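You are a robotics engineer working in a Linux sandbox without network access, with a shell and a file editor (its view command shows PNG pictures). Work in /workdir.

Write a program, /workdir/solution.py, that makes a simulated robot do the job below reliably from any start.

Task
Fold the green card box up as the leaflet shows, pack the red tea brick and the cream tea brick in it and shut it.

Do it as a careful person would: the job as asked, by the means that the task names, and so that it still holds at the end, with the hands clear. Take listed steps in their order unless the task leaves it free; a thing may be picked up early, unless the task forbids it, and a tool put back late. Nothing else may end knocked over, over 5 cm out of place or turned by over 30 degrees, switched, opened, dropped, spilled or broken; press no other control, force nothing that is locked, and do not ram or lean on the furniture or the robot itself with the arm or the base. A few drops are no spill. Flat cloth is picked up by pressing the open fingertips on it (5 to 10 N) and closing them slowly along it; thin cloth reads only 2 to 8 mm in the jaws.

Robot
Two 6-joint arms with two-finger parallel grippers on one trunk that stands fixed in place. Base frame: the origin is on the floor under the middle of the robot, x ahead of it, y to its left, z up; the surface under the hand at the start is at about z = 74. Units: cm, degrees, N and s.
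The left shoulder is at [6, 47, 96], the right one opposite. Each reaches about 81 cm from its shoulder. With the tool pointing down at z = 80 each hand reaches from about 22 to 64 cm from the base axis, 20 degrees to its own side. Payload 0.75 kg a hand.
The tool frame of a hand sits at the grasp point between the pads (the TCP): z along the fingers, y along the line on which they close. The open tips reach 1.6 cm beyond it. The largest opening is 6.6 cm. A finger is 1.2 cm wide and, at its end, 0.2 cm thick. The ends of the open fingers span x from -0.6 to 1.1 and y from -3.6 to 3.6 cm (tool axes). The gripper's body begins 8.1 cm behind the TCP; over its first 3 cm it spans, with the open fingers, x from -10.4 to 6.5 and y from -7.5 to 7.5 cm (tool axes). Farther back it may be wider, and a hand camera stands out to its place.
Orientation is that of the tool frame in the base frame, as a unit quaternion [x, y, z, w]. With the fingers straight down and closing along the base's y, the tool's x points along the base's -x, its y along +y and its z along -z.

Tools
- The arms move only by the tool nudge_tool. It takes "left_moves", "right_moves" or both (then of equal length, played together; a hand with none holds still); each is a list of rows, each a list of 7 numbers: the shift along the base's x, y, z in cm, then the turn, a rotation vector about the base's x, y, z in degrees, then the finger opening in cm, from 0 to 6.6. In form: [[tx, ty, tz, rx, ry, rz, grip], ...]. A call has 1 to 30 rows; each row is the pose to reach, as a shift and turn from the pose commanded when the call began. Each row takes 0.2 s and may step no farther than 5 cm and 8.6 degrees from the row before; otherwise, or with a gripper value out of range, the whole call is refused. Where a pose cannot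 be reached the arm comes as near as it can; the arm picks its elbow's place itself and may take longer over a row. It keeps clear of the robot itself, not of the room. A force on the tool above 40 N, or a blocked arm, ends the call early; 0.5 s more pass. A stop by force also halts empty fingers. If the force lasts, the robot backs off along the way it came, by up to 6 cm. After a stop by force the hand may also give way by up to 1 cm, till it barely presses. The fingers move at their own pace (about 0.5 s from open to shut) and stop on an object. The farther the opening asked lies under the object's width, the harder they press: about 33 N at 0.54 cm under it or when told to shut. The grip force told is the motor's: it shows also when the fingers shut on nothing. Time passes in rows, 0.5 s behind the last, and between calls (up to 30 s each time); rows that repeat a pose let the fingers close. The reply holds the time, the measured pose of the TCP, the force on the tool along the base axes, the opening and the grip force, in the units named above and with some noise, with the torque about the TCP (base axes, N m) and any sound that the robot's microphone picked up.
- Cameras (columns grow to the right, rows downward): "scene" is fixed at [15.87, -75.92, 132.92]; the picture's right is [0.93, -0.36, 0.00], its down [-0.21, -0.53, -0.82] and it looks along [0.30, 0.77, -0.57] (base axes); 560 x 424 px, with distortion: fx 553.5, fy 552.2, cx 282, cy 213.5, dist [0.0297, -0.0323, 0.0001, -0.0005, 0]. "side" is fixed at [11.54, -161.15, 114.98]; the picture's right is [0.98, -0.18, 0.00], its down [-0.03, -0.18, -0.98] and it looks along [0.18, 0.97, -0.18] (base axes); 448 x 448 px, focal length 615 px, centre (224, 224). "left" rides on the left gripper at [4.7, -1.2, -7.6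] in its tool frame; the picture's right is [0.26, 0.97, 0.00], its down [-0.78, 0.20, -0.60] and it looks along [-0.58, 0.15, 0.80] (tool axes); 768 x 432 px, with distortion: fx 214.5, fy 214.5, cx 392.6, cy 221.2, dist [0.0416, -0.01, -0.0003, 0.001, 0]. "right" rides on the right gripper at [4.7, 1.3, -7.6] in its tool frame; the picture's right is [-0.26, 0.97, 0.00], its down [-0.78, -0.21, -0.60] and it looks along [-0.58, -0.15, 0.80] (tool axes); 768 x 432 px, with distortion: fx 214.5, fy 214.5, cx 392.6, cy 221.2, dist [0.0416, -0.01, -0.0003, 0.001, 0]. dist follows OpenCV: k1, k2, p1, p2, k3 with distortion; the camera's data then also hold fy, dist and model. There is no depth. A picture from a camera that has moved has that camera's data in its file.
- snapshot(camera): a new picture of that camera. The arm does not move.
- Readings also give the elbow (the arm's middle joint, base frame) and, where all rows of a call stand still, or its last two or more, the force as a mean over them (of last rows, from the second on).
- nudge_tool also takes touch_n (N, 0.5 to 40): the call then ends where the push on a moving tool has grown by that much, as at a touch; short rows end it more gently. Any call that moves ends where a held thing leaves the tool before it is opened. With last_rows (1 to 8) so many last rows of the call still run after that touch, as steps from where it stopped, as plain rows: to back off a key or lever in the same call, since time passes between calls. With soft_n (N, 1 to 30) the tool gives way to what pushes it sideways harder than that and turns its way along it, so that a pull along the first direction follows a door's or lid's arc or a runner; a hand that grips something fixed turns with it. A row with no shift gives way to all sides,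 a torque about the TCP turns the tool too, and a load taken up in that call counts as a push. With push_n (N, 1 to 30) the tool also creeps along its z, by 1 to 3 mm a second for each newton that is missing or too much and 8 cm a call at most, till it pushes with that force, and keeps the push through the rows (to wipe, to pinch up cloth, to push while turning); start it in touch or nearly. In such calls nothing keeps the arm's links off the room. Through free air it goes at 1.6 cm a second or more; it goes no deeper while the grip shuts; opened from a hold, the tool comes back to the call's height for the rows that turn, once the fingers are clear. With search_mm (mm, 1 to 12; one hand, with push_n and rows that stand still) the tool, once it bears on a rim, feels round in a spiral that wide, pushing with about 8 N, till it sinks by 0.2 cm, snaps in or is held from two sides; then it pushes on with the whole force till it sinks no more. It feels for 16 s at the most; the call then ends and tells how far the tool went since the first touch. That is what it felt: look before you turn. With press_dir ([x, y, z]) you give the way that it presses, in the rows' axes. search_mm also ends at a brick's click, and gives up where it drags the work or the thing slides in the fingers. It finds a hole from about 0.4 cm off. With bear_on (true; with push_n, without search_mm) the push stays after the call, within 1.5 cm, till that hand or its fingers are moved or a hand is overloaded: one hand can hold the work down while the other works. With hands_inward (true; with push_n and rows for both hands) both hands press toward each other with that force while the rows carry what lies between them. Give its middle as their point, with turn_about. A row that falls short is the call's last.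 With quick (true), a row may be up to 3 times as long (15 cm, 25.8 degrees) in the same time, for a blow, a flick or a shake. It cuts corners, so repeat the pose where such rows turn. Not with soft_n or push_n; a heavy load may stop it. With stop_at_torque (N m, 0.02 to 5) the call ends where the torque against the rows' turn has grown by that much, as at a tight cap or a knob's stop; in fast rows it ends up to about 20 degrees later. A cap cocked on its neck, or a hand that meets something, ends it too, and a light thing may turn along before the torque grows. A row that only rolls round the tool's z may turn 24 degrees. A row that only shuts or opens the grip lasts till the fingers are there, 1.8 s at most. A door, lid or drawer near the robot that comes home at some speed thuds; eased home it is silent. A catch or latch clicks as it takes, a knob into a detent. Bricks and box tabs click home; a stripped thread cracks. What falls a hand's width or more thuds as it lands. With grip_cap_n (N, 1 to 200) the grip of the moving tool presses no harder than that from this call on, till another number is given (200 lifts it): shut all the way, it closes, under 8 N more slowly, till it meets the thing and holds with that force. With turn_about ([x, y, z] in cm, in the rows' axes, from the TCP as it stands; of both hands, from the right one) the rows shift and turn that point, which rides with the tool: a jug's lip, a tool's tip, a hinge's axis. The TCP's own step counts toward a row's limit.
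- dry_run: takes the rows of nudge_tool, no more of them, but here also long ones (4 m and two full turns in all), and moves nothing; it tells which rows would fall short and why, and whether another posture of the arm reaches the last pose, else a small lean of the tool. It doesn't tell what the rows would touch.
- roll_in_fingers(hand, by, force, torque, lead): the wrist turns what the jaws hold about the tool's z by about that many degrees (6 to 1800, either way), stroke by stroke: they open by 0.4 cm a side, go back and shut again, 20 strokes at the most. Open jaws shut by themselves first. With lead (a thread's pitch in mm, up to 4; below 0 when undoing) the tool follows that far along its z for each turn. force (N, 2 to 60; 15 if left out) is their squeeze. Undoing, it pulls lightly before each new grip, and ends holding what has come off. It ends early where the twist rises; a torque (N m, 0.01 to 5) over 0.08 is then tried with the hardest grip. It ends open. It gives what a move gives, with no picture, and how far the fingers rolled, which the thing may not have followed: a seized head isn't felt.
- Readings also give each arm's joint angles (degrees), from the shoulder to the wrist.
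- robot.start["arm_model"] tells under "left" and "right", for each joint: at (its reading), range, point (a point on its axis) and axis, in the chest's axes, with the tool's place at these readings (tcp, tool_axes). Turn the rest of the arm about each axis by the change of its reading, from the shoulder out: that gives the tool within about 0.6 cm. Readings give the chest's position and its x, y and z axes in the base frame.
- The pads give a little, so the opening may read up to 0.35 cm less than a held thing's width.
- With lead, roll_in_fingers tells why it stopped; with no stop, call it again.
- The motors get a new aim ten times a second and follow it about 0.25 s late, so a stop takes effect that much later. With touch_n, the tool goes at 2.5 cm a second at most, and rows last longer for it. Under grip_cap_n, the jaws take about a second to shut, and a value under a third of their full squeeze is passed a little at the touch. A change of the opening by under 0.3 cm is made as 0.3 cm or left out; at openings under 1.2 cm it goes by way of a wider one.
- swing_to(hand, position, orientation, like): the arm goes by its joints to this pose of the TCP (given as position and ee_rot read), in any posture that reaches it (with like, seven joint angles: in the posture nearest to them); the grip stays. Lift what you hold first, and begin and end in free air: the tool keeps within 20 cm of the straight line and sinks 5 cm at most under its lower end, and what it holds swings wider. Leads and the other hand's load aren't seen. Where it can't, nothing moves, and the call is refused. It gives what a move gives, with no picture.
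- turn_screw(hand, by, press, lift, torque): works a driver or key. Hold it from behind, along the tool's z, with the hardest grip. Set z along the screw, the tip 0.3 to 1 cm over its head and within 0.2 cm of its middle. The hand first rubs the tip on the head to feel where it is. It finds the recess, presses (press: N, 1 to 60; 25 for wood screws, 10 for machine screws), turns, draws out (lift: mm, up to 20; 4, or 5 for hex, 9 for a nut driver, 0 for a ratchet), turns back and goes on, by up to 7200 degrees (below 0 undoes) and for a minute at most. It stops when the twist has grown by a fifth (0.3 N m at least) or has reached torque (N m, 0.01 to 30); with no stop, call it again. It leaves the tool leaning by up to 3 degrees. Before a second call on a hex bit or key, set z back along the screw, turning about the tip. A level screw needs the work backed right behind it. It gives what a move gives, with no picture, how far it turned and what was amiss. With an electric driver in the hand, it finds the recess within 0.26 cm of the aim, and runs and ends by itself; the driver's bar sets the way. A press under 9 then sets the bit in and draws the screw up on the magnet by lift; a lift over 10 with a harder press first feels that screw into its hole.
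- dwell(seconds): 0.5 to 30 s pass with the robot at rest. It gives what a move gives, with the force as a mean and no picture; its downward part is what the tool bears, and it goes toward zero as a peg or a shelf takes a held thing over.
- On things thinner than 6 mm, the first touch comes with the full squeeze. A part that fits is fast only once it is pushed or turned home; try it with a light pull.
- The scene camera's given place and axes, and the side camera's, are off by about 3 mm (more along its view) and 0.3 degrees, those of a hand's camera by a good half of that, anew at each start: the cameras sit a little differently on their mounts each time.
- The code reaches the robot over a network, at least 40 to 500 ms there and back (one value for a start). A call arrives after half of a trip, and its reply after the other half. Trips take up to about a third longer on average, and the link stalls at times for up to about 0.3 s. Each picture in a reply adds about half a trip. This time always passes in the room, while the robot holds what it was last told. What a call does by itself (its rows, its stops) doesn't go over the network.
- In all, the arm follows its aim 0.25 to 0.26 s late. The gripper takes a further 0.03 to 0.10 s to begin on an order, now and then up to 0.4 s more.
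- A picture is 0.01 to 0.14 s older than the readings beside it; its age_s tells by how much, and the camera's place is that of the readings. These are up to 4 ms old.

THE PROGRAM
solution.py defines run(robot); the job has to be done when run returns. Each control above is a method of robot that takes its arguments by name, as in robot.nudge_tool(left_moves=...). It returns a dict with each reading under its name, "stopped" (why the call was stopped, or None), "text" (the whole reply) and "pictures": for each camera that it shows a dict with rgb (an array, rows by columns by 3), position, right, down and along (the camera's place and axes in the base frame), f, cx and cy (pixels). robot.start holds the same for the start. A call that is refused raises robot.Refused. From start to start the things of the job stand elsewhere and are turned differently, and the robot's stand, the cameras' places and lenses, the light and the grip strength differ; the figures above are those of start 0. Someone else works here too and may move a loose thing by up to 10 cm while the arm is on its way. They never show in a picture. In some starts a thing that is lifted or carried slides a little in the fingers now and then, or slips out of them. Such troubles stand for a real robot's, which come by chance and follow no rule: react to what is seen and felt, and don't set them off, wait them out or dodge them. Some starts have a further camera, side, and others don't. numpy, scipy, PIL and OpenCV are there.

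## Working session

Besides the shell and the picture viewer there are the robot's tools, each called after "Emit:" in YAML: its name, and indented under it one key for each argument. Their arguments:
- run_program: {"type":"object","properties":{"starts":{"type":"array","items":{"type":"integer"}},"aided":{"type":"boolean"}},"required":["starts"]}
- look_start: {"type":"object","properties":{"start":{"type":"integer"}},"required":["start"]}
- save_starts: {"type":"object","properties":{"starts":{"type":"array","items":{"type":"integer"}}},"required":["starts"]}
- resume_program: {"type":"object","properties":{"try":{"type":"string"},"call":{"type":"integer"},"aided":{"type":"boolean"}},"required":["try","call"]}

Start 0 reads:
time_s: 0.0
left_position: [33.3, 11.74, 97.66]
left_ee_rot: [0.002, 1.0, 0.008, -0.006]
left_ft_force: [0.2, -0.6, 0.3]
left_wrist_torque: [0.03, 0.06, 0.0]
left_grip_width: 6.59
left_finger_force: 0.1
left_joint angles: [52.2, 19.0, 0.0, 80.2, 0.0, 82.0, 52.0]
left_elbow: [15.5, 34.81, 122.39]
right_position: [40.6, -31.46, 101.76]
right_ee_rot: [-0.001, 1.0, -0.004, -0.009]
right_ft_force: [-0.7, 0.5, 0.4]
right_wrist_torque: [0.01, 0.01, 0.02]
right_grip_width: 6.59
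right_finger_force: 0.1
right_joint angles: [24.2, 5.1, 0.0, 91.9, 0.0, 84.2, 24.1]
right_elbow: [13.8, -43.5, 125.4]
chest position: [0.02, 0.01, 95.98]
chest axes: [[1.0, -0.0004, 0.0], [0.0004, 1.0, 0.0], [0.0, 0.0, 1.0]]
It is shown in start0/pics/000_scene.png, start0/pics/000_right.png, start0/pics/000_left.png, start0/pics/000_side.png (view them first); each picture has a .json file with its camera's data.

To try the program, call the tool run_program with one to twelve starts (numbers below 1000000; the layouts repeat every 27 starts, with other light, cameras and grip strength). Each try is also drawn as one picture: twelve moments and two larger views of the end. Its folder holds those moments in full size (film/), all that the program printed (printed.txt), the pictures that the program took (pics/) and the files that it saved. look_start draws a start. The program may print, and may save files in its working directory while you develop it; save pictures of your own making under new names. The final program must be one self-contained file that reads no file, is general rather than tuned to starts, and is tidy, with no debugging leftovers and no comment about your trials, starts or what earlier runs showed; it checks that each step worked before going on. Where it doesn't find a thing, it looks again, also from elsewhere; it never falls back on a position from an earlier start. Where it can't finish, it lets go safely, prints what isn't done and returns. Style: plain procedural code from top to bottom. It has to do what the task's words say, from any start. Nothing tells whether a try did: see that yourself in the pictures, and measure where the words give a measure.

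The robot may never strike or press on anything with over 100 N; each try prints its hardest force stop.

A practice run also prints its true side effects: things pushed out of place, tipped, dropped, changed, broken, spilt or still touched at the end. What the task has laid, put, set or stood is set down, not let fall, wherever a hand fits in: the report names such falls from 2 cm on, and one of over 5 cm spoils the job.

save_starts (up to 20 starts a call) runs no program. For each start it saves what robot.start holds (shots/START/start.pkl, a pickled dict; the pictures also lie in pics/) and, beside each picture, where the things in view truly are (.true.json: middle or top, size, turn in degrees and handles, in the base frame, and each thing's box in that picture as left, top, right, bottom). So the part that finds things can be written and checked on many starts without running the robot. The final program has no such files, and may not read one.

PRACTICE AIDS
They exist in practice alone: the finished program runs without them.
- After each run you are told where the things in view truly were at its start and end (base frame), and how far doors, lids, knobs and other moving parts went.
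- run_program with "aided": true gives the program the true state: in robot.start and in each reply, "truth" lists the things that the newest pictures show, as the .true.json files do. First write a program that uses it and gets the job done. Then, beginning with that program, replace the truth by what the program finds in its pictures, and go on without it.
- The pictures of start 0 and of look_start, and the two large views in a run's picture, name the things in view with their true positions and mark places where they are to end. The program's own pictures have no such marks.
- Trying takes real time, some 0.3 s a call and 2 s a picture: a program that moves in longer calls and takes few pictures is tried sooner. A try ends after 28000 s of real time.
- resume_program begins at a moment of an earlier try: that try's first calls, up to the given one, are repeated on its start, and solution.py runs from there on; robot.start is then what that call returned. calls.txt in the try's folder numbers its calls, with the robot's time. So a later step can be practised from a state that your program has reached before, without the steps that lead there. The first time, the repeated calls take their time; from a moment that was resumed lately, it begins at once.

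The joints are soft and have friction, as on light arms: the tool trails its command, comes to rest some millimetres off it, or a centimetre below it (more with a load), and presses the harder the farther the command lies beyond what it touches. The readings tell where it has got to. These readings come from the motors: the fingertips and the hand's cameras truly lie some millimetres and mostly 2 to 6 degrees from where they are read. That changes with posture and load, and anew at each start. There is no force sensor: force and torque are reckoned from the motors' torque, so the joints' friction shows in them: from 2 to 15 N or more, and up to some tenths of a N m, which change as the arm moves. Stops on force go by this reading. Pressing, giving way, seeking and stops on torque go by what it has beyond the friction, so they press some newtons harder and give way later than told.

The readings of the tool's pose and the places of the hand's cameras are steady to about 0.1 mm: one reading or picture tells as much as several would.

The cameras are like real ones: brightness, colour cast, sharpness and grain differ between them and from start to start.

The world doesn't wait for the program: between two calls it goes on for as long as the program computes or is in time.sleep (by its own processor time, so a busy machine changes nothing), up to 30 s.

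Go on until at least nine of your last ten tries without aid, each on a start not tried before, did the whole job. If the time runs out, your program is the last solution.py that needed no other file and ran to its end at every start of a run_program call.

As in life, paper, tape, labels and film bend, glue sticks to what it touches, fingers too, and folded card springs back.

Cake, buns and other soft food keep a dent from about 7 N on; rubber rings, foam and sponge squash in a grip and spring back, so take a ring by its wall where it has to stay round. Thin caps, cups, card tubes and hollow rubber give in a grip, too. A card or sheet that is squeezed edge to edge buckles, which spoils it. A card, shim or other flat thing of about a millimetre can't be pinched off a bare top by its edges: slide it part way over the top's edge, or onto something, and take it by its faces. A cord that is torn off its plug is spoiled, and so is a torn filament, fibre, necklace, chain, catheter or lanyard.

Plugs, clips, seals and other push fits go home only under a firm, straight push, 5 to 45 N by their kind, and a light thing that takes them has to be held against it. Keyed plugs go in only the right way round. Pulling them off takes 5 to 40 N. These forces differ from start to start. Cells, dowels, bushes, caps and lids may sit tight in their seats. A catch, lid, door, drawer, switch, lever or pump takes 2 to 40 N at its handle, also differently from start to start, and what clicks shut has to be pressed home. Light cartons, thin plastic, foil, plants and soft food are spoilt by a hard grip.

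```bash
cd /workdir; ls -laR . | head -50; cat start0/pics/*.json | head -150; nproc; free -g; python3 -c "import cv2, numpy, scipy; print(cv2.__version__, numpy.__version__, scipy.__version__)"
```

```text
.:
total 16
drwxr-xr-x  4 agent agent 4096 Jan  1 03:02 .
drwxr-xr-x 22 root  root  4096 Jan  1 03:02 ..
drwxr-xr-x  2 agent agent 4096 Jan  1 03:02 pics
drwxr-xr-x  3 agent agent 4096 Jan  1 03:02 start0

./pics:
total 8
drwxr-xr-x 2 agent agent 4096 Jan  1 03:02 .
drwxr-xr-x 4 agent agent 4096 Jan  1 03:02 ..

./start0:
total 12
drwxr-xr-x 3 agent agent 4096 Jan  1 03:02 .
drwxr-xr-x 4 agent agent 4096 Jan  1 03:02 ..
drwxr-xr-x 2 agent agent 4096 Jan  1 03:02 pics

./start0/pics:
total 1596
drwxr-xr-x 2 agent agent   4096 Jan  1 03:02 .
drwxr-xr-x 3 agent agent   4096 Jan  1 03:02 ..
-rw-r--r-- 1 agent agent    272 Jan  1  1970 000_left.json
-rw-r--r-- 1 agent agent 485953 Jan  1  1970 000_left.png
-rw-r--r-- 1 agent agent    274 Jan  1  1970 000_right.json
-rw-r--r-- 1 agent agent 403737 Jan  1  1970 000_right.png
-rw-r--r-- 1 agent agent    276 Jan  1  1970 000_scene.json
-rw-r--r-- 1 agent agent 383406 Jan  1  1970 000_scene.png
-rw-r--r-- 1 agent agent    198 Jan  1  1970 000_side.json
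-rw-r--r-- 1 agent agent 331528 Jan  1  1970 000_side.png
{"position": [28.72, 10.39, 105.11], "right": [-0.2524, 0.9675, 0.0191], "down": [0.7836, 0.1928, 0.5905], "along": [0.5676, 0.1641, -0.8069], "f": 214.5, "cx": 392.6, "cy": 221.2, "fy": 214.5, "dist": [0.0416, -0.01, -0.0003, 0.001, 0], "model": "radial", "age_s": 0.027}{"position": [36.1, -30.16, 109.44], "right": [0.2543, 0.9671, -0.0133], "down": [0.7863, -0.1987, 0.5851], "along": [0.5632, -0.1592, -0.8108], "f": 214.5, "cx": 392.6, "cy": 221.2, "fy": 214.5, "dist": [0.0416, -0.01, -0.0003, 0.001, 0], "model": "radial", "age_s": 0.024}{"position": [15.87, -75.92, 132.92], "right": [0.9322, -0.3619, 0.0], "down": [-0.2054, -0.5291, -0.8233], "along": [0.2979, 0.7675, -0.5676], "f": 553.5, "cx": 282.0, "cy": 213.5, "fy": 552.2, "dist": [0.0297, -0.0323, 0.0001, -0.0005, 0], "model": "radial", "age_s": 0.079}{"position": [11.54, -161.15, 114.98], "right": [0.9834, -0.1813, 0.0], "down": [-0.0325, -0.1763, -0.9838], "along": [0.1784, 0.9675, -0.1792], "f": 615.4, "cx": 224.0, "cy": 224.0, "age_s": 0.077}2
               total        used        free      shared  buff/cache   available
Mem:               3           0           3           0           0           3
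Swap:              0           0           0
4.12.0 2.3.5 1.16.1
```

View /workdir/start0/pics/000_scene.png

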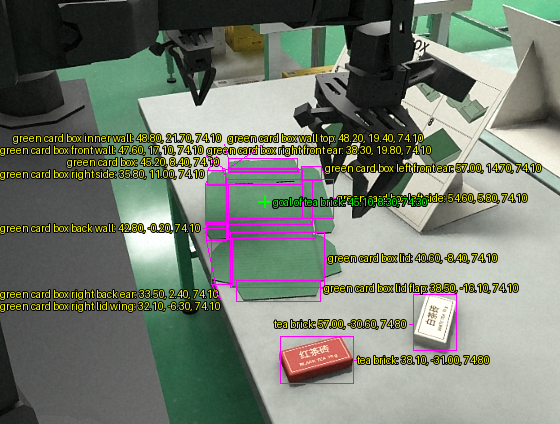

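View /workdir/start0/pics/000_right.png

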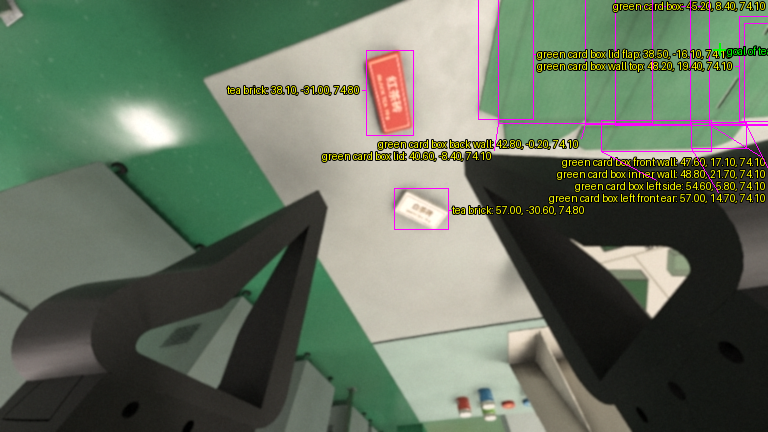

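View /workdir/start0/pics/000_left.png

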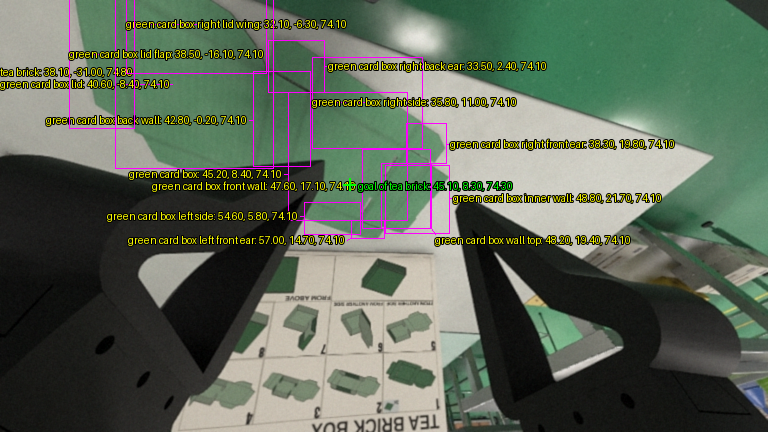

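View /workdir/start0/pics/000_side.png

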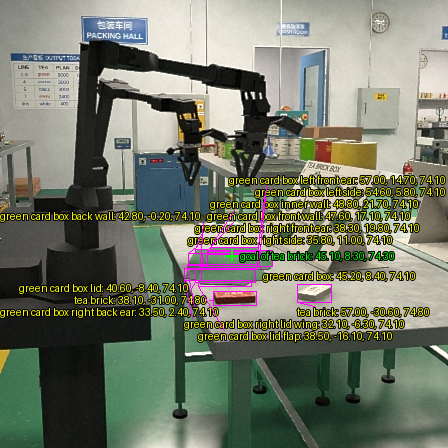

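Emit:
save_starts:
  starts: [0,1,2,3,4,5,6,7,8,9,10,11,12,13,14,15,16,17,18,19]

```text
shots/0: start.pkl, pics/000_scene.true.json, pics/000_right.true.json, pics/000_left.true.json, pics/000_side.true.json
shots/1: start.pkl, pics/000_scene.true.json, pics/000_right.true.json, pics/000_left.true.json, pics/000_side.true.json
shots/2: start.pkl, pics/000_scene.true.json, pics/000_right.true.json, pics/000_left.true.json, pics/000_side.true.json
shots/3: start.pkl, pics/000_scene.true.json, pics/000_right.true.json, pics/000_left.true.json, pics/000_side.true.json
shots/4: start.pkl, pics/000_scene.true.json, pics/000_right.true.json, pics/000_left.true.json, pics/000_side.true.json
shots/5: start.pkl, pics/000_scene.true.json, pics/000_right.true.json, pics/000_left.true.json, pics/000_side.true.json
shots/6: start.pkl, pics/000_scene.true.json, pics/000_right.true.json, pics/000_left.true.json, pics/000_side.true.json
shots/7: start.pkl, pics/000_scene.true.json, pics/000_right.true.json, pics/000_left.true.json, pics/000_side.true.json
shots/8: start.pkl, pics/000_scene.true.json, pics/000_right.true.json, pics/000_left.true.json, pics/000_side.true.json
shots/9: start.pkl, pics/000_scene.true.json, pics/000_right.true.json, pics/000_left.true.json, pics/000_side.true.json
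shots/10: start.pkl, pics/000_scene.true.json, pics/000_right.true.json, pics/000_left.true.json, pics/000_side.true.json
shots/11: start.pkl, pics/000_scene.true.json, pics/000_right.true.json, pics/000_left.true.json, pics/000_side.true.json
shots/12: start.pkl, pics/000_scene.true.json, pics/000_right.true.json, pics/000_left.true.json, pics/000_side.true.json
shots/13: start.pkl, pics/000_scene.true.json, pics/000_right.true.json, pics/000_left.true.json, pics/000_side.true.json
shots/14: start.pkl, pics/000_scene.true.json, pics/000_right.true.json, pics/000_left.true.json, pics/000_side.true.json
shots/15: start.pkl, pics/000_scene.true.json, pics/000_right.true.json, pics/000_left.true.json, pics/000_side.true.json
shots/16: start.pkl, pics/000_scene.true.json, pics/000_right.true.json, pics/000_left.true.json, pics/000_side.true.json
shots/17: start.pkl, pics/000_scene.true.json, pics/000_right.true.json, pics/000_left.true.json, pics/000_side.true.json
shots/18: start.pkl, pics/000_scene.true.json, pics/000_right.true.json, pics/000_left.true.json, pics/000_side.true.json
shots/19: start.pkl, pics/000_scene.true.json, pics/000_right.true.json, pics/000_left.true.json, pics/000_side.true.json
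```

```bash
cd /workdir; ls shots/0 shots/0/pics; cat shots/0/pics/000_scene.true.json; echo; python3 -c "
import pickle
d=pickle.load(open('shots/0/start.pkl','rb'))
for k,v in d.items():
    if k=='pictures':
        for c,p in v.items(): print(c,{a:(b if a!='rgb' else b.shape) for a,b in p.items()})
    else: print(k,':',v)
"
```

```text
shots/0:
pics
start.pkl

shots/0/pics:
000_left.json
000_left.png
000_left.true.json
000_right.json
000_right.png
000_right.true.json
000_scene.json
000_scene.png
000_scene.true.json
000_side.json
000_side.png
000_side.true.json
{"time_s": 0.0, "things": [{"name": "green card box", "centre": [45.2, 8.4, 74.1], "size": [15.3, 13.8, 0.3], "yaw": 165.0, "tilt": 0, "foot_top_z": [74.0, 74.3], "box": [226, 179, 312, 224]}, {"name": "tea brick", "centre": [38.1, -31.0, 74.8], "size": [9.0, 4.4, 1.7], "yaw": -2.0, "tilt": 0, "foot_top_z": [74.0, 75.7], "box": [280, 336, 353, 383]}, {"name": "green card box inside", "top": [45.1, 8.3, 74.3], "size": [12.6, 10.1], "yaw": 165.0}, {"name": "tea brick", "centre": [57.0, -30.6, 74.8], "size": [9.0, 4.4, 1.7], "yaw": 46.0, "tilt": 0, "foot_top_z": [74.0, 75.7], "box": [413, 294, 456, 350]}, {"name": "green card box right side", "centre": [35.8, 11.0, 74.1], "moves": "turns", "axis": [0.26, 0.96, 0.0], "pivot": [37.8, 10.5, 74.1], "now": 0.0, "shut_open": [90.0, 0.0], "box": [205, 184, 228, 224]}, {"name": "green card box right front ear", "centre": [38.3, 19.8, 74.1], "handles": [[39.2, 21.6, 74.1]], "moves": "turns", "axis": [0.96, -0.26, 0.0], "pivot": [37.5, 17.3, 74.1], "now": -0.0, "shut_open": [90.0, 0.0], "box": [207, 170, 225, 185]}, {"name": "green card box right back ear", "centre": [33.5, 2.4, 74.1], "handles": [[33.4, 0.6, 74.1]], "moves": "turns", "axis": [-0.96, 0.26, 0.0], "pivot":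 [34.0, 4.7, 74.1], "now": 0.0, "shut_open": [90.0, 0.0], "box": [206, 222, 226, 240]}, {"name": "green card box front wall", "centre": [47.6, 17.1, 74.1], "moves": "turns", "axis": [0.96, -0.26, 0.0], "pivot": [47.0, 15.1, 74.1], "now": -0.0, "shut_open": [90.0, 0.0], "box": [225, 169, 302, 184]}, {"name": "green card box back wall", "centre": [42.8, -0.2, 74.1], "moves": "turns", "axis": [-0.96, 0.26, 0.0], "pivot": [43.4, 1.8, 74.1], "now": -0.0, "shut_open": [90.0, 0.0], "box": [228, 218, 315, 238]}, {"name": "green card box wall top", "centre": [48.2, 19.4, 74.1], "moves": "turns", "axis": [0.96, -0.26, 0.0], "pivot": [48.1, 19.0, 74.1], "now": -0.0, "shut_open": [90.0, 0.0], "box": [228, 168, 298, 172]}, {"name": "green card box inner wall", "centre": [48.8, 21.7, 74.1], "handles": [[49.1, 22.8, 74.1]], "moves": "turns", "axis": [0.96, -0.26, 0.0], "pivot": [48.3, 19.7, 74.1], "now": 0.0, "shut_open": [90.0, 0.0], "box": [228, 158, 297, 171]}, {"name": "green card box right lid wing", "centre": [32.1, -6.3, 74.1], "handles": [[30.9, -6.9, 74.1]], "moves": "turns", "axis": [0.26, 0.96, 0.0], "pivot": [33.6, -6.5, 74.1], "now": 0.0, "shut_open": [90.0, 0.0], "box": [211, 239, 232, 284]}, {"name": "green card box lid", "centre": [40.6, -8.4, 74.1], "moves": "turns", "axis": [-0.96, 0.26, 0.0], "pivot": [42.3, -2.2, 74.1], "now": 0.0, "shut_open": [90.0, 0.0], "box": [230, 232, 324, 287]}, {"name": "green card box left side", "centre": [54.6, 5.8, 74.1], "moves": "turns", "axis": [-0.26, -0.96, 0.0], "pivot": [52.6, 6.4, 74.1], "now": 0.0, "shut_open": [90.0, 0.0], "box": [302, 179, 333, 218]}, {"name": "green card box lid flap", "centre": [38.5, -16.1, 74.1], "handles": [[38.2, -16.9, 74.1]], "moves": "turns", "axis": [-0.96, 0.26, 0.0], "pivot": [38.9, -14.5, 74.1],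 "now": 0.0, "shut_open": [90.0, 0.0], "box": [236, 280, 320, 301]}, {"name": "green card box left front ear", "centre": [57.0, 14.7, 74.1], "handles": [[56.7, 16.8, 74.1]], "moves": "turns", "axis": [0.96, -0.26, 0.0], "pivot": [56.4, 12.2, 74.1], "now": -0.0, "shut_open": [90.0, 0.0], "box": [301, 166, 321, 180]}]}
stopped : None
text : time_s: 0.0
left_position: [33.3, 11.74, 97.66]
left_ee_rot: [0.002, 1.0, 0.008, -0.006]
left_ft_force: [0.2, -0.6, 0.3]
left_wrist_torque: [0.03, 0.06, 0.0]
left_grip_width: 6.59
left_finger_force: 0.1
left_joint angles: [52.2, 19.0, 0.0, 80.2, 0.0, 82.0, 52.0]
left_elbow: [15.5, 34.81, 122.39]
right_position: [40.6, -31.46, 101.76]
right_ee_rot: [-0.001, 1.0, -0.004, -0.009]
right_ft_force: [-0.7, 0.5, 0.4]
right_wrist_torque: [0.01, 0.01, 0.02]
right_grip_width: 6.59
right_finger_force: 0.1
right_joint angles: [24.2, 5.1, 0.0, 91.9, 0.0, 84.2, 24.1]
right_elbow: [13.8, -43.5, 125.4]
chest position: [0.02, 0.01, 95.98]
chest axes: [[1.0, -0.0004, 0.0], [0.0004, 1.0, 0.0], [0.0, 0.0, 1.0]]
time_s : 0.0
left_position : [33.3, 11.74, 97.66]
left_ee_rot : [0.002, 1.0, 0.008, -0.006]
left_ft_force : [0.2, -0.6, 0.3]
left_wrist_torque : [0.03, 0.06, 0.0]
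left_grip_width : 6.59
left_finger_force : 0.1
left_joint angles : [52.2, 19.0, 0.0, 80.2, 0.0, 82.0, 52.0]
left_elbow : [15.5, 34.81, 122.39]
right_position : [40.6, -31.46, 101.76]
right_ee_rot : [-0.001, 1.0, -0.004, -0.009]
right_ft_force : [-0.7, 0.5, 0.4]
right_wrist_torque : [0.01, 0.01, 0.02]
right_grip_width : 6.59
right_finger_force : 0.1
right_joint angles : [24.2, 5.1, 0.0, 91.9, 0.0, 84.2, 24.1]
right_elbow : [13.8, -43.5, 125.4]
chest position : [0.02, 0.01, 95.98]
chest axes : [[1.0, -0.0004, 0.0], [0.0004, 1.0, 0.0], [0.0, 0.0, 1.0]]
scene {'position': array([ 15.87, -75.92, 132.92]), 'right': array([ 0.9322, -0.3619,  0.    ]), 'down': array([-0.2054, -0.5291, -0.8233]), 'along': array([ 0.2979,  0.7675, -0.5676]), 'f': 553.5, 'cx': 282.0, 'cy': 213.5, 'fy': 552.2, 'dist': array([ 0.0297, -0.0323,  0.0001, -0.0005,  0.    ]), 'model': 'radial', 'age_s': 0.079, 'rgb': (424, 560, 3)}
right {'position': array([ 36.1 , -30.16, 109.44]), 'right': array([ 0.2543,  0.9671, -0.0133]), 'down': array([ 0.7863, -0.1987,  0.5851]), 'along': array([ 0.5632, -0.1592, -0.8108]), 'f': 214.5, 'cx': 392.6, 'cy': 221.2, 'fy': 214.5, 'dist': array([ 0.0416, -0.01  , -0.0003,  0.001 ,  0.    ]), 'model': 'radial', 'age_s': 0.024, 'rgb': (432, 768, 3)}
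left {'position': array([ 28.72,  10.39, 105.11]), 'right': array([-0.2524,  0.9675,  0.0191]), 'down': array([0.7836, 0.1928, 0.5905]), 'along': array([ 0.5676,  0.1641, -0.8069]), 'f': 214.5, 'cx': 392.6, 'cy': 221.2, 'fy': 214.5, 'dist': array([ 0.0416, -0.01  , -0.0003,  0.001 ,  0.    ]), 'model': 'radial', 'age_s': 0.027, 'rgb': (432, 768, 3)}
side {'position': array([  11.54, -161.15,  114.98]), 'right': array([ 0.9834, -0.1813,  0.    ]), 'down': array([-0.0325, -0.1763, -0.9838]), 'along': array([ 0.1784,  0.9675, -0.1792]), 'f': 615.4, 'cx': 224.0, 'cy': 224.0, 'age_s': 0.077, 'rgb': (448, 448, 3)}
arm_model : {'left': {'at': [52.23, 19.04, 0.0, 80.18, 0.04, 82.02, 51.97], 'range': [[-175.0, 175.0], [-104.0, 70.0], [0.0, 0.0], [2.0, 178.0], [-175.0, 175.0], [-105.0, 126.0], [-175.0, 175.0]], 'point': [[6.0, 47.0, -4.8], [6.0, 47.0, 0.0], [6.0, 47.0, 0.0], [15.44, 34.82, 26.42], [27.53, 19.21, 23.21], [33.58, 11.41, 21.61], [33.43, 11.58, 11.14]], 'axis': [[0.0, 0.0, -1.0], [0.7905, 0.6124, 0.0], [0.0, 0.0, 0.0], [0.7905, 0.6124, 0.0], [-0.6045, 0.7803, 0.1602], [0.7904, 0.6125, -0.0007], [0.0138, -0.0166, 0.9998]], 'slides': [False, False, False, False, False, False, False], 'tcp': [33.31, 11.74, 1.64], 'tool_axes': [[-0.9999, 0.0036, 0.013], [0.0038, 0.9999, 0.0166], [-0.013, 0.0166, -0.9998]]}, 'right': {'at': [24.23, 5.06, 0.0, 91.93, -0.03, 84.21, 24.09], 'range': [[-175.0, 175.0], [-104.0, 70.0], [0.0, 0.0], [2.0, 178.0], [-175.0, 175.0], [-105.0, 126.0], [-175.0, 175.0]], 'point': [[6.0, -47.0, -4.8], [6.0, -47.0, 0.0], [6.0, -47.0, 0.0], [13.82, -43.48, 29.36], [31.92, -35.33, 26.93], [40.97, -31.26, 25.71], [40.78, -31.35, 15.24]], 'axis': [[0.0, 0.0, 1.0], [-0.4105, 0.9119, 0.0], [0.0, 0.0, 0.0], [-0.4105, 0.9119, 0.0], [0.9051, 0.4074, -0.1217], [-0.4105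, 0.9118, -0.0006], [-0.0189, -0.0092, -0.9998]], 'slides': [False, False, False, False, False, False, False], 'tcp': [40.6, -31.44, 5.74], 'tool_axes': [[-0.9998, -0.0017, 0.0181], [-0.0018, 1.0, -0.0091], [-0.0181, -0.0092, -0.9998]]}}
```

Emit:
save_starts:
  starts: [20,21,22,23,24,25,26]

```text
shots/20: start.pkl, pics/000_scene.true.json, pics/000_right.true.json, pics/000_left.true.json, pics/000_side.true.json
shots/21: start.pkl, pics/000_scene.true.json, pics/000_right.true.json, pics/000_left.true.json, pics/000_side.true.json
shots/22: start.pkl, pics/000_scene.true.json, pics/000_right.true.json, pics/000_left.true.json, pics/000_side.true.json
shots/23: start.pkl, pics/000_scene.true.json, pics/000_right.true.json, pics/000_left.true.json, pics/000_side.true.json
shots/24: start.pkl, pics/000_scene.true.json, pics/000_right.true.json, pics/000_left.true.json, pics/000_side.true.json
shots/25: start.pkl, pics/000_scene.true.json, pics/000_right.true.json, pics/000_left.true.json, pics/000_side.true.json
shots/26: start.pkl, pics/000_scene.true.json, pics/000_right.true.json, pics/000_left.true.json, pics/000_side.true.json
```

```bash
cd /workdir; cat > an1.py <<'E'
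import json,pickle,glob,numpy as np
for s in range(27):
    th={}
    br=[]
    for c in ['scene','left','right','side']:
        try: t=json.load(open(f'shots/{s}/pics/000_{c}.true.json'))
        except Exception as e: continue
        for x in t['things']:
            if x['name']=='tea brick':
                if not any(np.allclose(x['centre'],b['centre']) for b in br): br.append(x)
            else: th[x['name']]=x
    d=pickle.load(open(f'shots/{s}/start.pkl','rb'))
    b=th['green card box']
    fw=th['green card box front wall']
    v=np.array(fw['centre'])-b['centre']
    print(s,b['centre'],b['size'],b['yaw'],'front dir %.0f'%np.degrees(np.arctan2(v[1],v[0])),'|',[(x['centre'][:2],x['size'],x['yaw']) for x in br], d['left_position'],d['right_position'], d['scene']['position'], [k for k in th if 'box' not in k], 'side' in d)
E
python3 an1.py
python3 - <<'E'
import pickle,cv2,numpy as np
ims=[]
for s in range(27):
    d=pickle.load(open(f'/workdir/shots/{s}/start.pkl','rb'))
    im=d['scene']['rgb'][:,:,::-1].copy()
    cv2.putText(im,str(s),(10,30),0,1,(0,255,255),2)
    ims.append(cv2.resize(im,(560,424)))
for k in range(3):
    cv2.imwrite(f'/workdir/m{k}.png',np.vstack([np.hstack(ims[k*9+i*3:k*9+i*3+3]) for i in range(3)]))
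E
```

```text
Traceback (most recent call last):
  File "/workdir/an1.py", line 16, in <module>
    print(s,b['centre'],b['size'],b['yaw'],'front dir %.0f'%np.degrees(np.arctan2(v[1],v[0])),'|',[(x['centre'][:2],x['size'],x['yaw']) for x in br], d['left_position'],d['right_position'], d['scene']['position'], [k for k in th if 'box' not in k], 'side' in d)
                                                                                                                                                                                              ~^^^^^^^^^
KeyError: 'scene'
Traceback (most recent call last):
  File "<stdin>", line 5, in <module>
KeyError: 'scene'
```

View /workdir/m0.png

```text
The path /workdir/m0.png does not exist. Please provide a valid path.
```

```bash
cd /workdir; sed -i "s/d\['scene'\]/d['pictures']['scene']/; s/'side' in d/'side' in d['pictures']/" an1.py
python3 an1.py
python3 - <<'E'
import pickle,cv2,numpy as np
ims=[]
for s in range(27):
    d=pickle.load(open(f'/workdir/shots/{s}/start.pkl','rb'))
    im=d['pictures']['scene']['rgb'][:,:,::-1].copy()
    cv2.putText(im,str(s),(10,30),0,1,(0,255,255),2)
    ims.append(cv2.resize(im,(560,424)))
for k in range(3):
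    cv2.imwrite(f'/workdir/m{k}.png',np.vstack([np.hstack(ims[k*9+i*3:k*9+i*3+3]) for i in range(3)]))
E
```

```text
0 [45.2, 8.4, 74.1] [15.3, 13.8, 0.3] 165.0 front dir 75 | [([38.1, -31.0], [9.0, 4.4, 1.7], -2.0), ([57.0, -30.6], [9.0, 4.4, 1.7], 46.0)] [33.3, 11.74, 97.66] [40.6, -31.46, 101.76] [ 15.87 -75.92 132.92] [] True
1 [44.8, 6.4, 74.1] [15.3, 13.8, 0.3] 171.0 front dir 80 | [([36.7, -29.1], [9.0, 4.4, 1.7], 79.0), ([58.9, -32.6], [9.0, 4.4, 1.7], 60.0)] [34.28, 8.42, 98.02] [36.07, -29.19, 104.74] [-13.52 -40.81 146.89] [] True
2 [48.4, 7.5, 74.1] [15.3, 13.8, 0.3] 147.0 front dir 57 | [([39.5, -33.4], [9.0, 4.4, 1.7], 170.0), ([60.9, -26.8], [9.0, 4.4, 1.7], -7.0)] [34.78, 6.09, 98.65] [39.22, -20.37, 99.81] [ 22.11 -79.94 138.49] [] True
3 [45.7, 4.0, 74.1] [15.3, 13.8, 0.3] -22.0 front dir -112 | [([48.5, -24.6], [9.0, 4.4, 1.7], 149.0), ([63.7, -20.3], [9.0, 4.4, 1.7], -175.0)] [33.85, 10.12, 100.48] [40.3, -32.39, 104.57] [ 17.91  55.25 149.43] [] True
4 [49.0, 1.4, 74.1] [15.3, 13.8, 0.3] -12.0 front dir -102 | [([44.4, -22.7], [9.0, 4.4, 1.7], 104.0), ([56.5, -30.9], [9.0, 4.4, 1.7], -5.0)] [28.73, 3.0, 104.06] [25.67, -77.45, 101.79] [  -8.66 -101.03  192.97] [] True
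5 [46.3, 6.6, 74.1] [15.3, 13.8, 0.3] 148.0 front dir 58 | [([40.4, -23.4], [9.0, 4.4, 1.7], -140.0), ([64.1, -20.6], [9.0, 4.4, 1.7], -9.0)] [32.73, 13.33, 102.66] [34.9, -23.01, 106.06] [-39.42 -49.77 168.6 ] [] True
6 [37.2, 11.6, 74.1] [15.3, 13.8, 0.3] 43.0 front dir -47 | [([59.1, 7.7], [9.0, 4.4, 1.7], -122.0), ([57.8, -11.5], [9.0, 4.4, 1.7], 39.0)] [34.96, 23.03, 105.11] [35.61, -67.76, 98.81] [ 85.99 -75.69 157.42] [] True
7 [32.4, 14.6, 74.1] [15.3, 13.8, 0.3] 57.0 front dir -33 | [([57.6, -12.3], [9.0, 4.4, 1.7], -172.0), ([55.6, -0.6], [9.0, 4.4, 1.7], -158.0)] [30.97, 17.22, 106.39] [34.52, -6.59, 96.58] [ 71.63 -57.19 132.96] [] True
8 [32.1, 11.5, 74.1] [15.3, 13.8, 0.3] 32.0 front dir -58 | [([59.2, -11.7], [9.0, 4.4, 1.7], -24.0), ([51.6, 6.2], [9.0, 4.4, 1.7], -110.0)] [31.43, 16.28, 106.12] [34.08, -9.17, 102.55] [ 74.97 -48.15 144.66] [] True
9 [48.8, -1.7, 74.1] [15.3, 13.8, 0.3] 16.0 front dir -75 | [([33.7, -26.9], [9.0, 4.4, 1.7], -141.0), ([56.2, -23.4], [9.0, 4.4, 1.7], -65.0)] [34.36, 7.83, 98.39] [33.27, -25.41, 107.54] [ 27.67  63.87 143.81] [] True
10 [34.4, 5.6, 74.1] [15.3, 13.8, 0.3] 5.0 front dir -85 | [([59.4, -21.7], [9.0, 4.4, 1.7], -167.0), ([37.1, -27.0], [9.0, 4.4, 1.7], 93.0)] [33.92, 9.68, 97.8] [36.42, -20.4, 100.95] [ 19.28  72.46 145.18] [] True
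11 [47.8, -0.2, 74.1] [15.3, 13.8, 0.3] -12.0 front dir -102 | [([37.6, -34.7], [9.0, 4.4, 1.7], 93.0), ([49.3, -32.3], [9.0, 4.4, 1.7], -127.0)] [38.2, 63.12, 93.13] [38.2, -26.27, 97.53] [ 39.5   94.69 146.06] [] True
12 [31.3, 13.3, 74.1] [15.3, 13.8, 0.3] 56.0 front dir -34 | [([51.8, -3.8], [9.0, 4.4, 1.7], 111.0), ([55.3, 10.6], [9.0, 4.4, 1.7], -129.0)] [46.66, 28.94, 97.76] [34.22, -8.43, 99.44] [105.44   2.71 135.53] [] True
13 [40.8, 4.6, 74.1] [15.3, 13.8, 0.3] 5.0 front dir -84 | [([28.0, -24.4], [9.0, 4.4, 1.7], -153.0), ([41.2, -28.7], [9.0, 4.4, 1.7], 58.0)] [33.94, 9.81, 101.26] [35.52, -21.93, 104.64] [ -84.17 -121.74  216.32] [] True
14 [36.4, -0.9, 74.1] [15.3, 13.8, 0.3] -14.0 front dir -104 | [([30.7, -26.0], [9.0, 4.4, 1.7], 25.0), ([48.4, -27.4], [9.0, 4.4, 1.7], 7.0)] [28.68, 3.57, 103.67] [40.63, -38.19, 106.75] [ 18.67  62.06 149.88] [] True
15 [44.3, 1.5, 74.1] [15.3, 13.8, 0.3] -8.0 front dir -98 | [([42.3, -27.4], [9.0, 4.4, 1.7], -71.0), ([58.2, -27.2], [9.0, 4.4, 1.7], -93.0)] [34.6, 6.7, 99.27] [26.83, -76.66, 103.12] [  3.16 -79.15 167.55] [] True
16 [39.8, 9.2, 74.1] [15.3, 13.8, 0.3] -157.0 front dir 113 | [([33.9, -22.6], [9.0, 4.4, 1.7], -88.0), ([60.5, -26.6], [9.0, 4.4, 1.7], -47.0)] [34.25, 8.34, 99.39] [38.22, -26.94, 99.99] [ -8.79 -36.76 152.99] [] True
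17 [37.7, 22.0, 74.1] [15.3, 13.8, 0.3] 174.0 front dir 84 | [([56.4, -13.1], [9.0, 4.4, 1.7], 75.0), ([52.7, -0.5], [9.0, 4.4, 1.7], 59.0)] [39.68, 27.89, 103.57] [34.3, -8.14, 100.91] [-21.73  20.45 153.34] [] True
18 [33.6, 0.4, 74.1] [15.3, 13.8, 0.3] 33.0 front dir -57 | [([56.5, -35.0], [9.0, 4.4, 1.7], -24.0), ([34.8, -23.2], [9.0, 4.4, 1.7], -101.0)] [35.26, 0.02, 97.7] [43.46, -33.77, 100.12] [ 24.38  97.96 153.96] [] True
19 [35.7, 18.2, 74.1] [15.3, 13.8, 0.3] 71.0 front dir -19 | [([53.0, -0.8], [9.0, 4.4, 1.7], -149.0), ([60.3, -17.8], [9.0, 4.4, 1.7], -140.0)] [30.7, 17.64, 106.59] [36.3, -67.09, 106.6] [ 37.59 -76.84 173.91] [] True
20 [40.9, 8.6, 74.1] [15.3, 13.8, 0.3] 14.0 front dir -76 | [([40.4, -22.4], [9.0, 4.4, 1.7], -54.0), ([54.5, -25.3], [9.0, 4.4, 1.7], -113.0)] [28.49, 4.83, 105.43] [38.13, -22.67, 98.75] [ 21.93  49.55 158.43] [] True
21 [37.3, 22.4, 74.1] [15.3, 13.8, 0.3] 22.0 front dir -68 | [([50.6, 2.3], [9.0, 4.4, 1.7], -117.0), ([42.0, -4.6], [9.0, 4.4, 1.7], 135.0)] [40.48, 42.13, 105.64] [34.9, -3.68, 96.99] [  51.32 -116.63  180.26] [] True
22 [45.1, 0.4, 74.1] [15.3, 13.8, 0.3] 15.0 front dir -75 | [([37.4, -23.5], [9.0, 4.4, 1.7], 120.0), ([65.0, -18.9], [9.0, 4.4, 1.7], -94.0)] [34.78, 6.37, 103.57] [45.49, -28.18, 97.63] [ 25.78  77.44 137.28] [] True
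23 [47.3, 8.8, 74.1] [15.3, 13.8, 0.3] 8.0 front dir -82 | [([47.0, -35.0], [9.0, 4.4, 1.7], 3.0), ([45.0, -24.3], [9.0, 4.4, 1.7], 150.0)] [33.5, 11.33, 102.97] [33.78, -24.67, 105.21] [ 78.89 -58.37 155.14] [] True
24 [48.9, -3.0, 74.1] [15.3, 13.8, 0.3] 25.0 front dir -65 | [([35.5, -26.2], [9.0, 4.4, 1.7], 158.0), ([54.3, -29.6], [9.0, 4.4, 1.7], 145.0)] [35.12, 3.33, 101.65] [37.42, -25.69, 98.27] [ 12.9   67.2  136.71] [] True
25 [38.5, -2.9, 74.1] [15.3, 13.8, 0.3] -29.0 front dir -119 | [([32.3, -22.6], [9.0, 4.4, 1.7], -22.0), ([55.4, -33.1], [9.0, 4.4, 1.7], 53.0)] [28.91, 0.62, 106.26] [36.31, -29.37, 104.05] [ 40.28  58.53 152.16] [] True
26 [34.7, 14.0, 74.1] [15.3, 13.8, 0.3] 62.0 front dir -29 | [([53.5, -14.7], [9.0, 4.4, 1.7], 51.0), ([62.1, 17.1], [9.0, 4.4, 1.7], 143.0)] [36.35, 20.63, 101.29] [36.82, -65.78, 96.5] [115.56 -52.94 144.21] [] True
```

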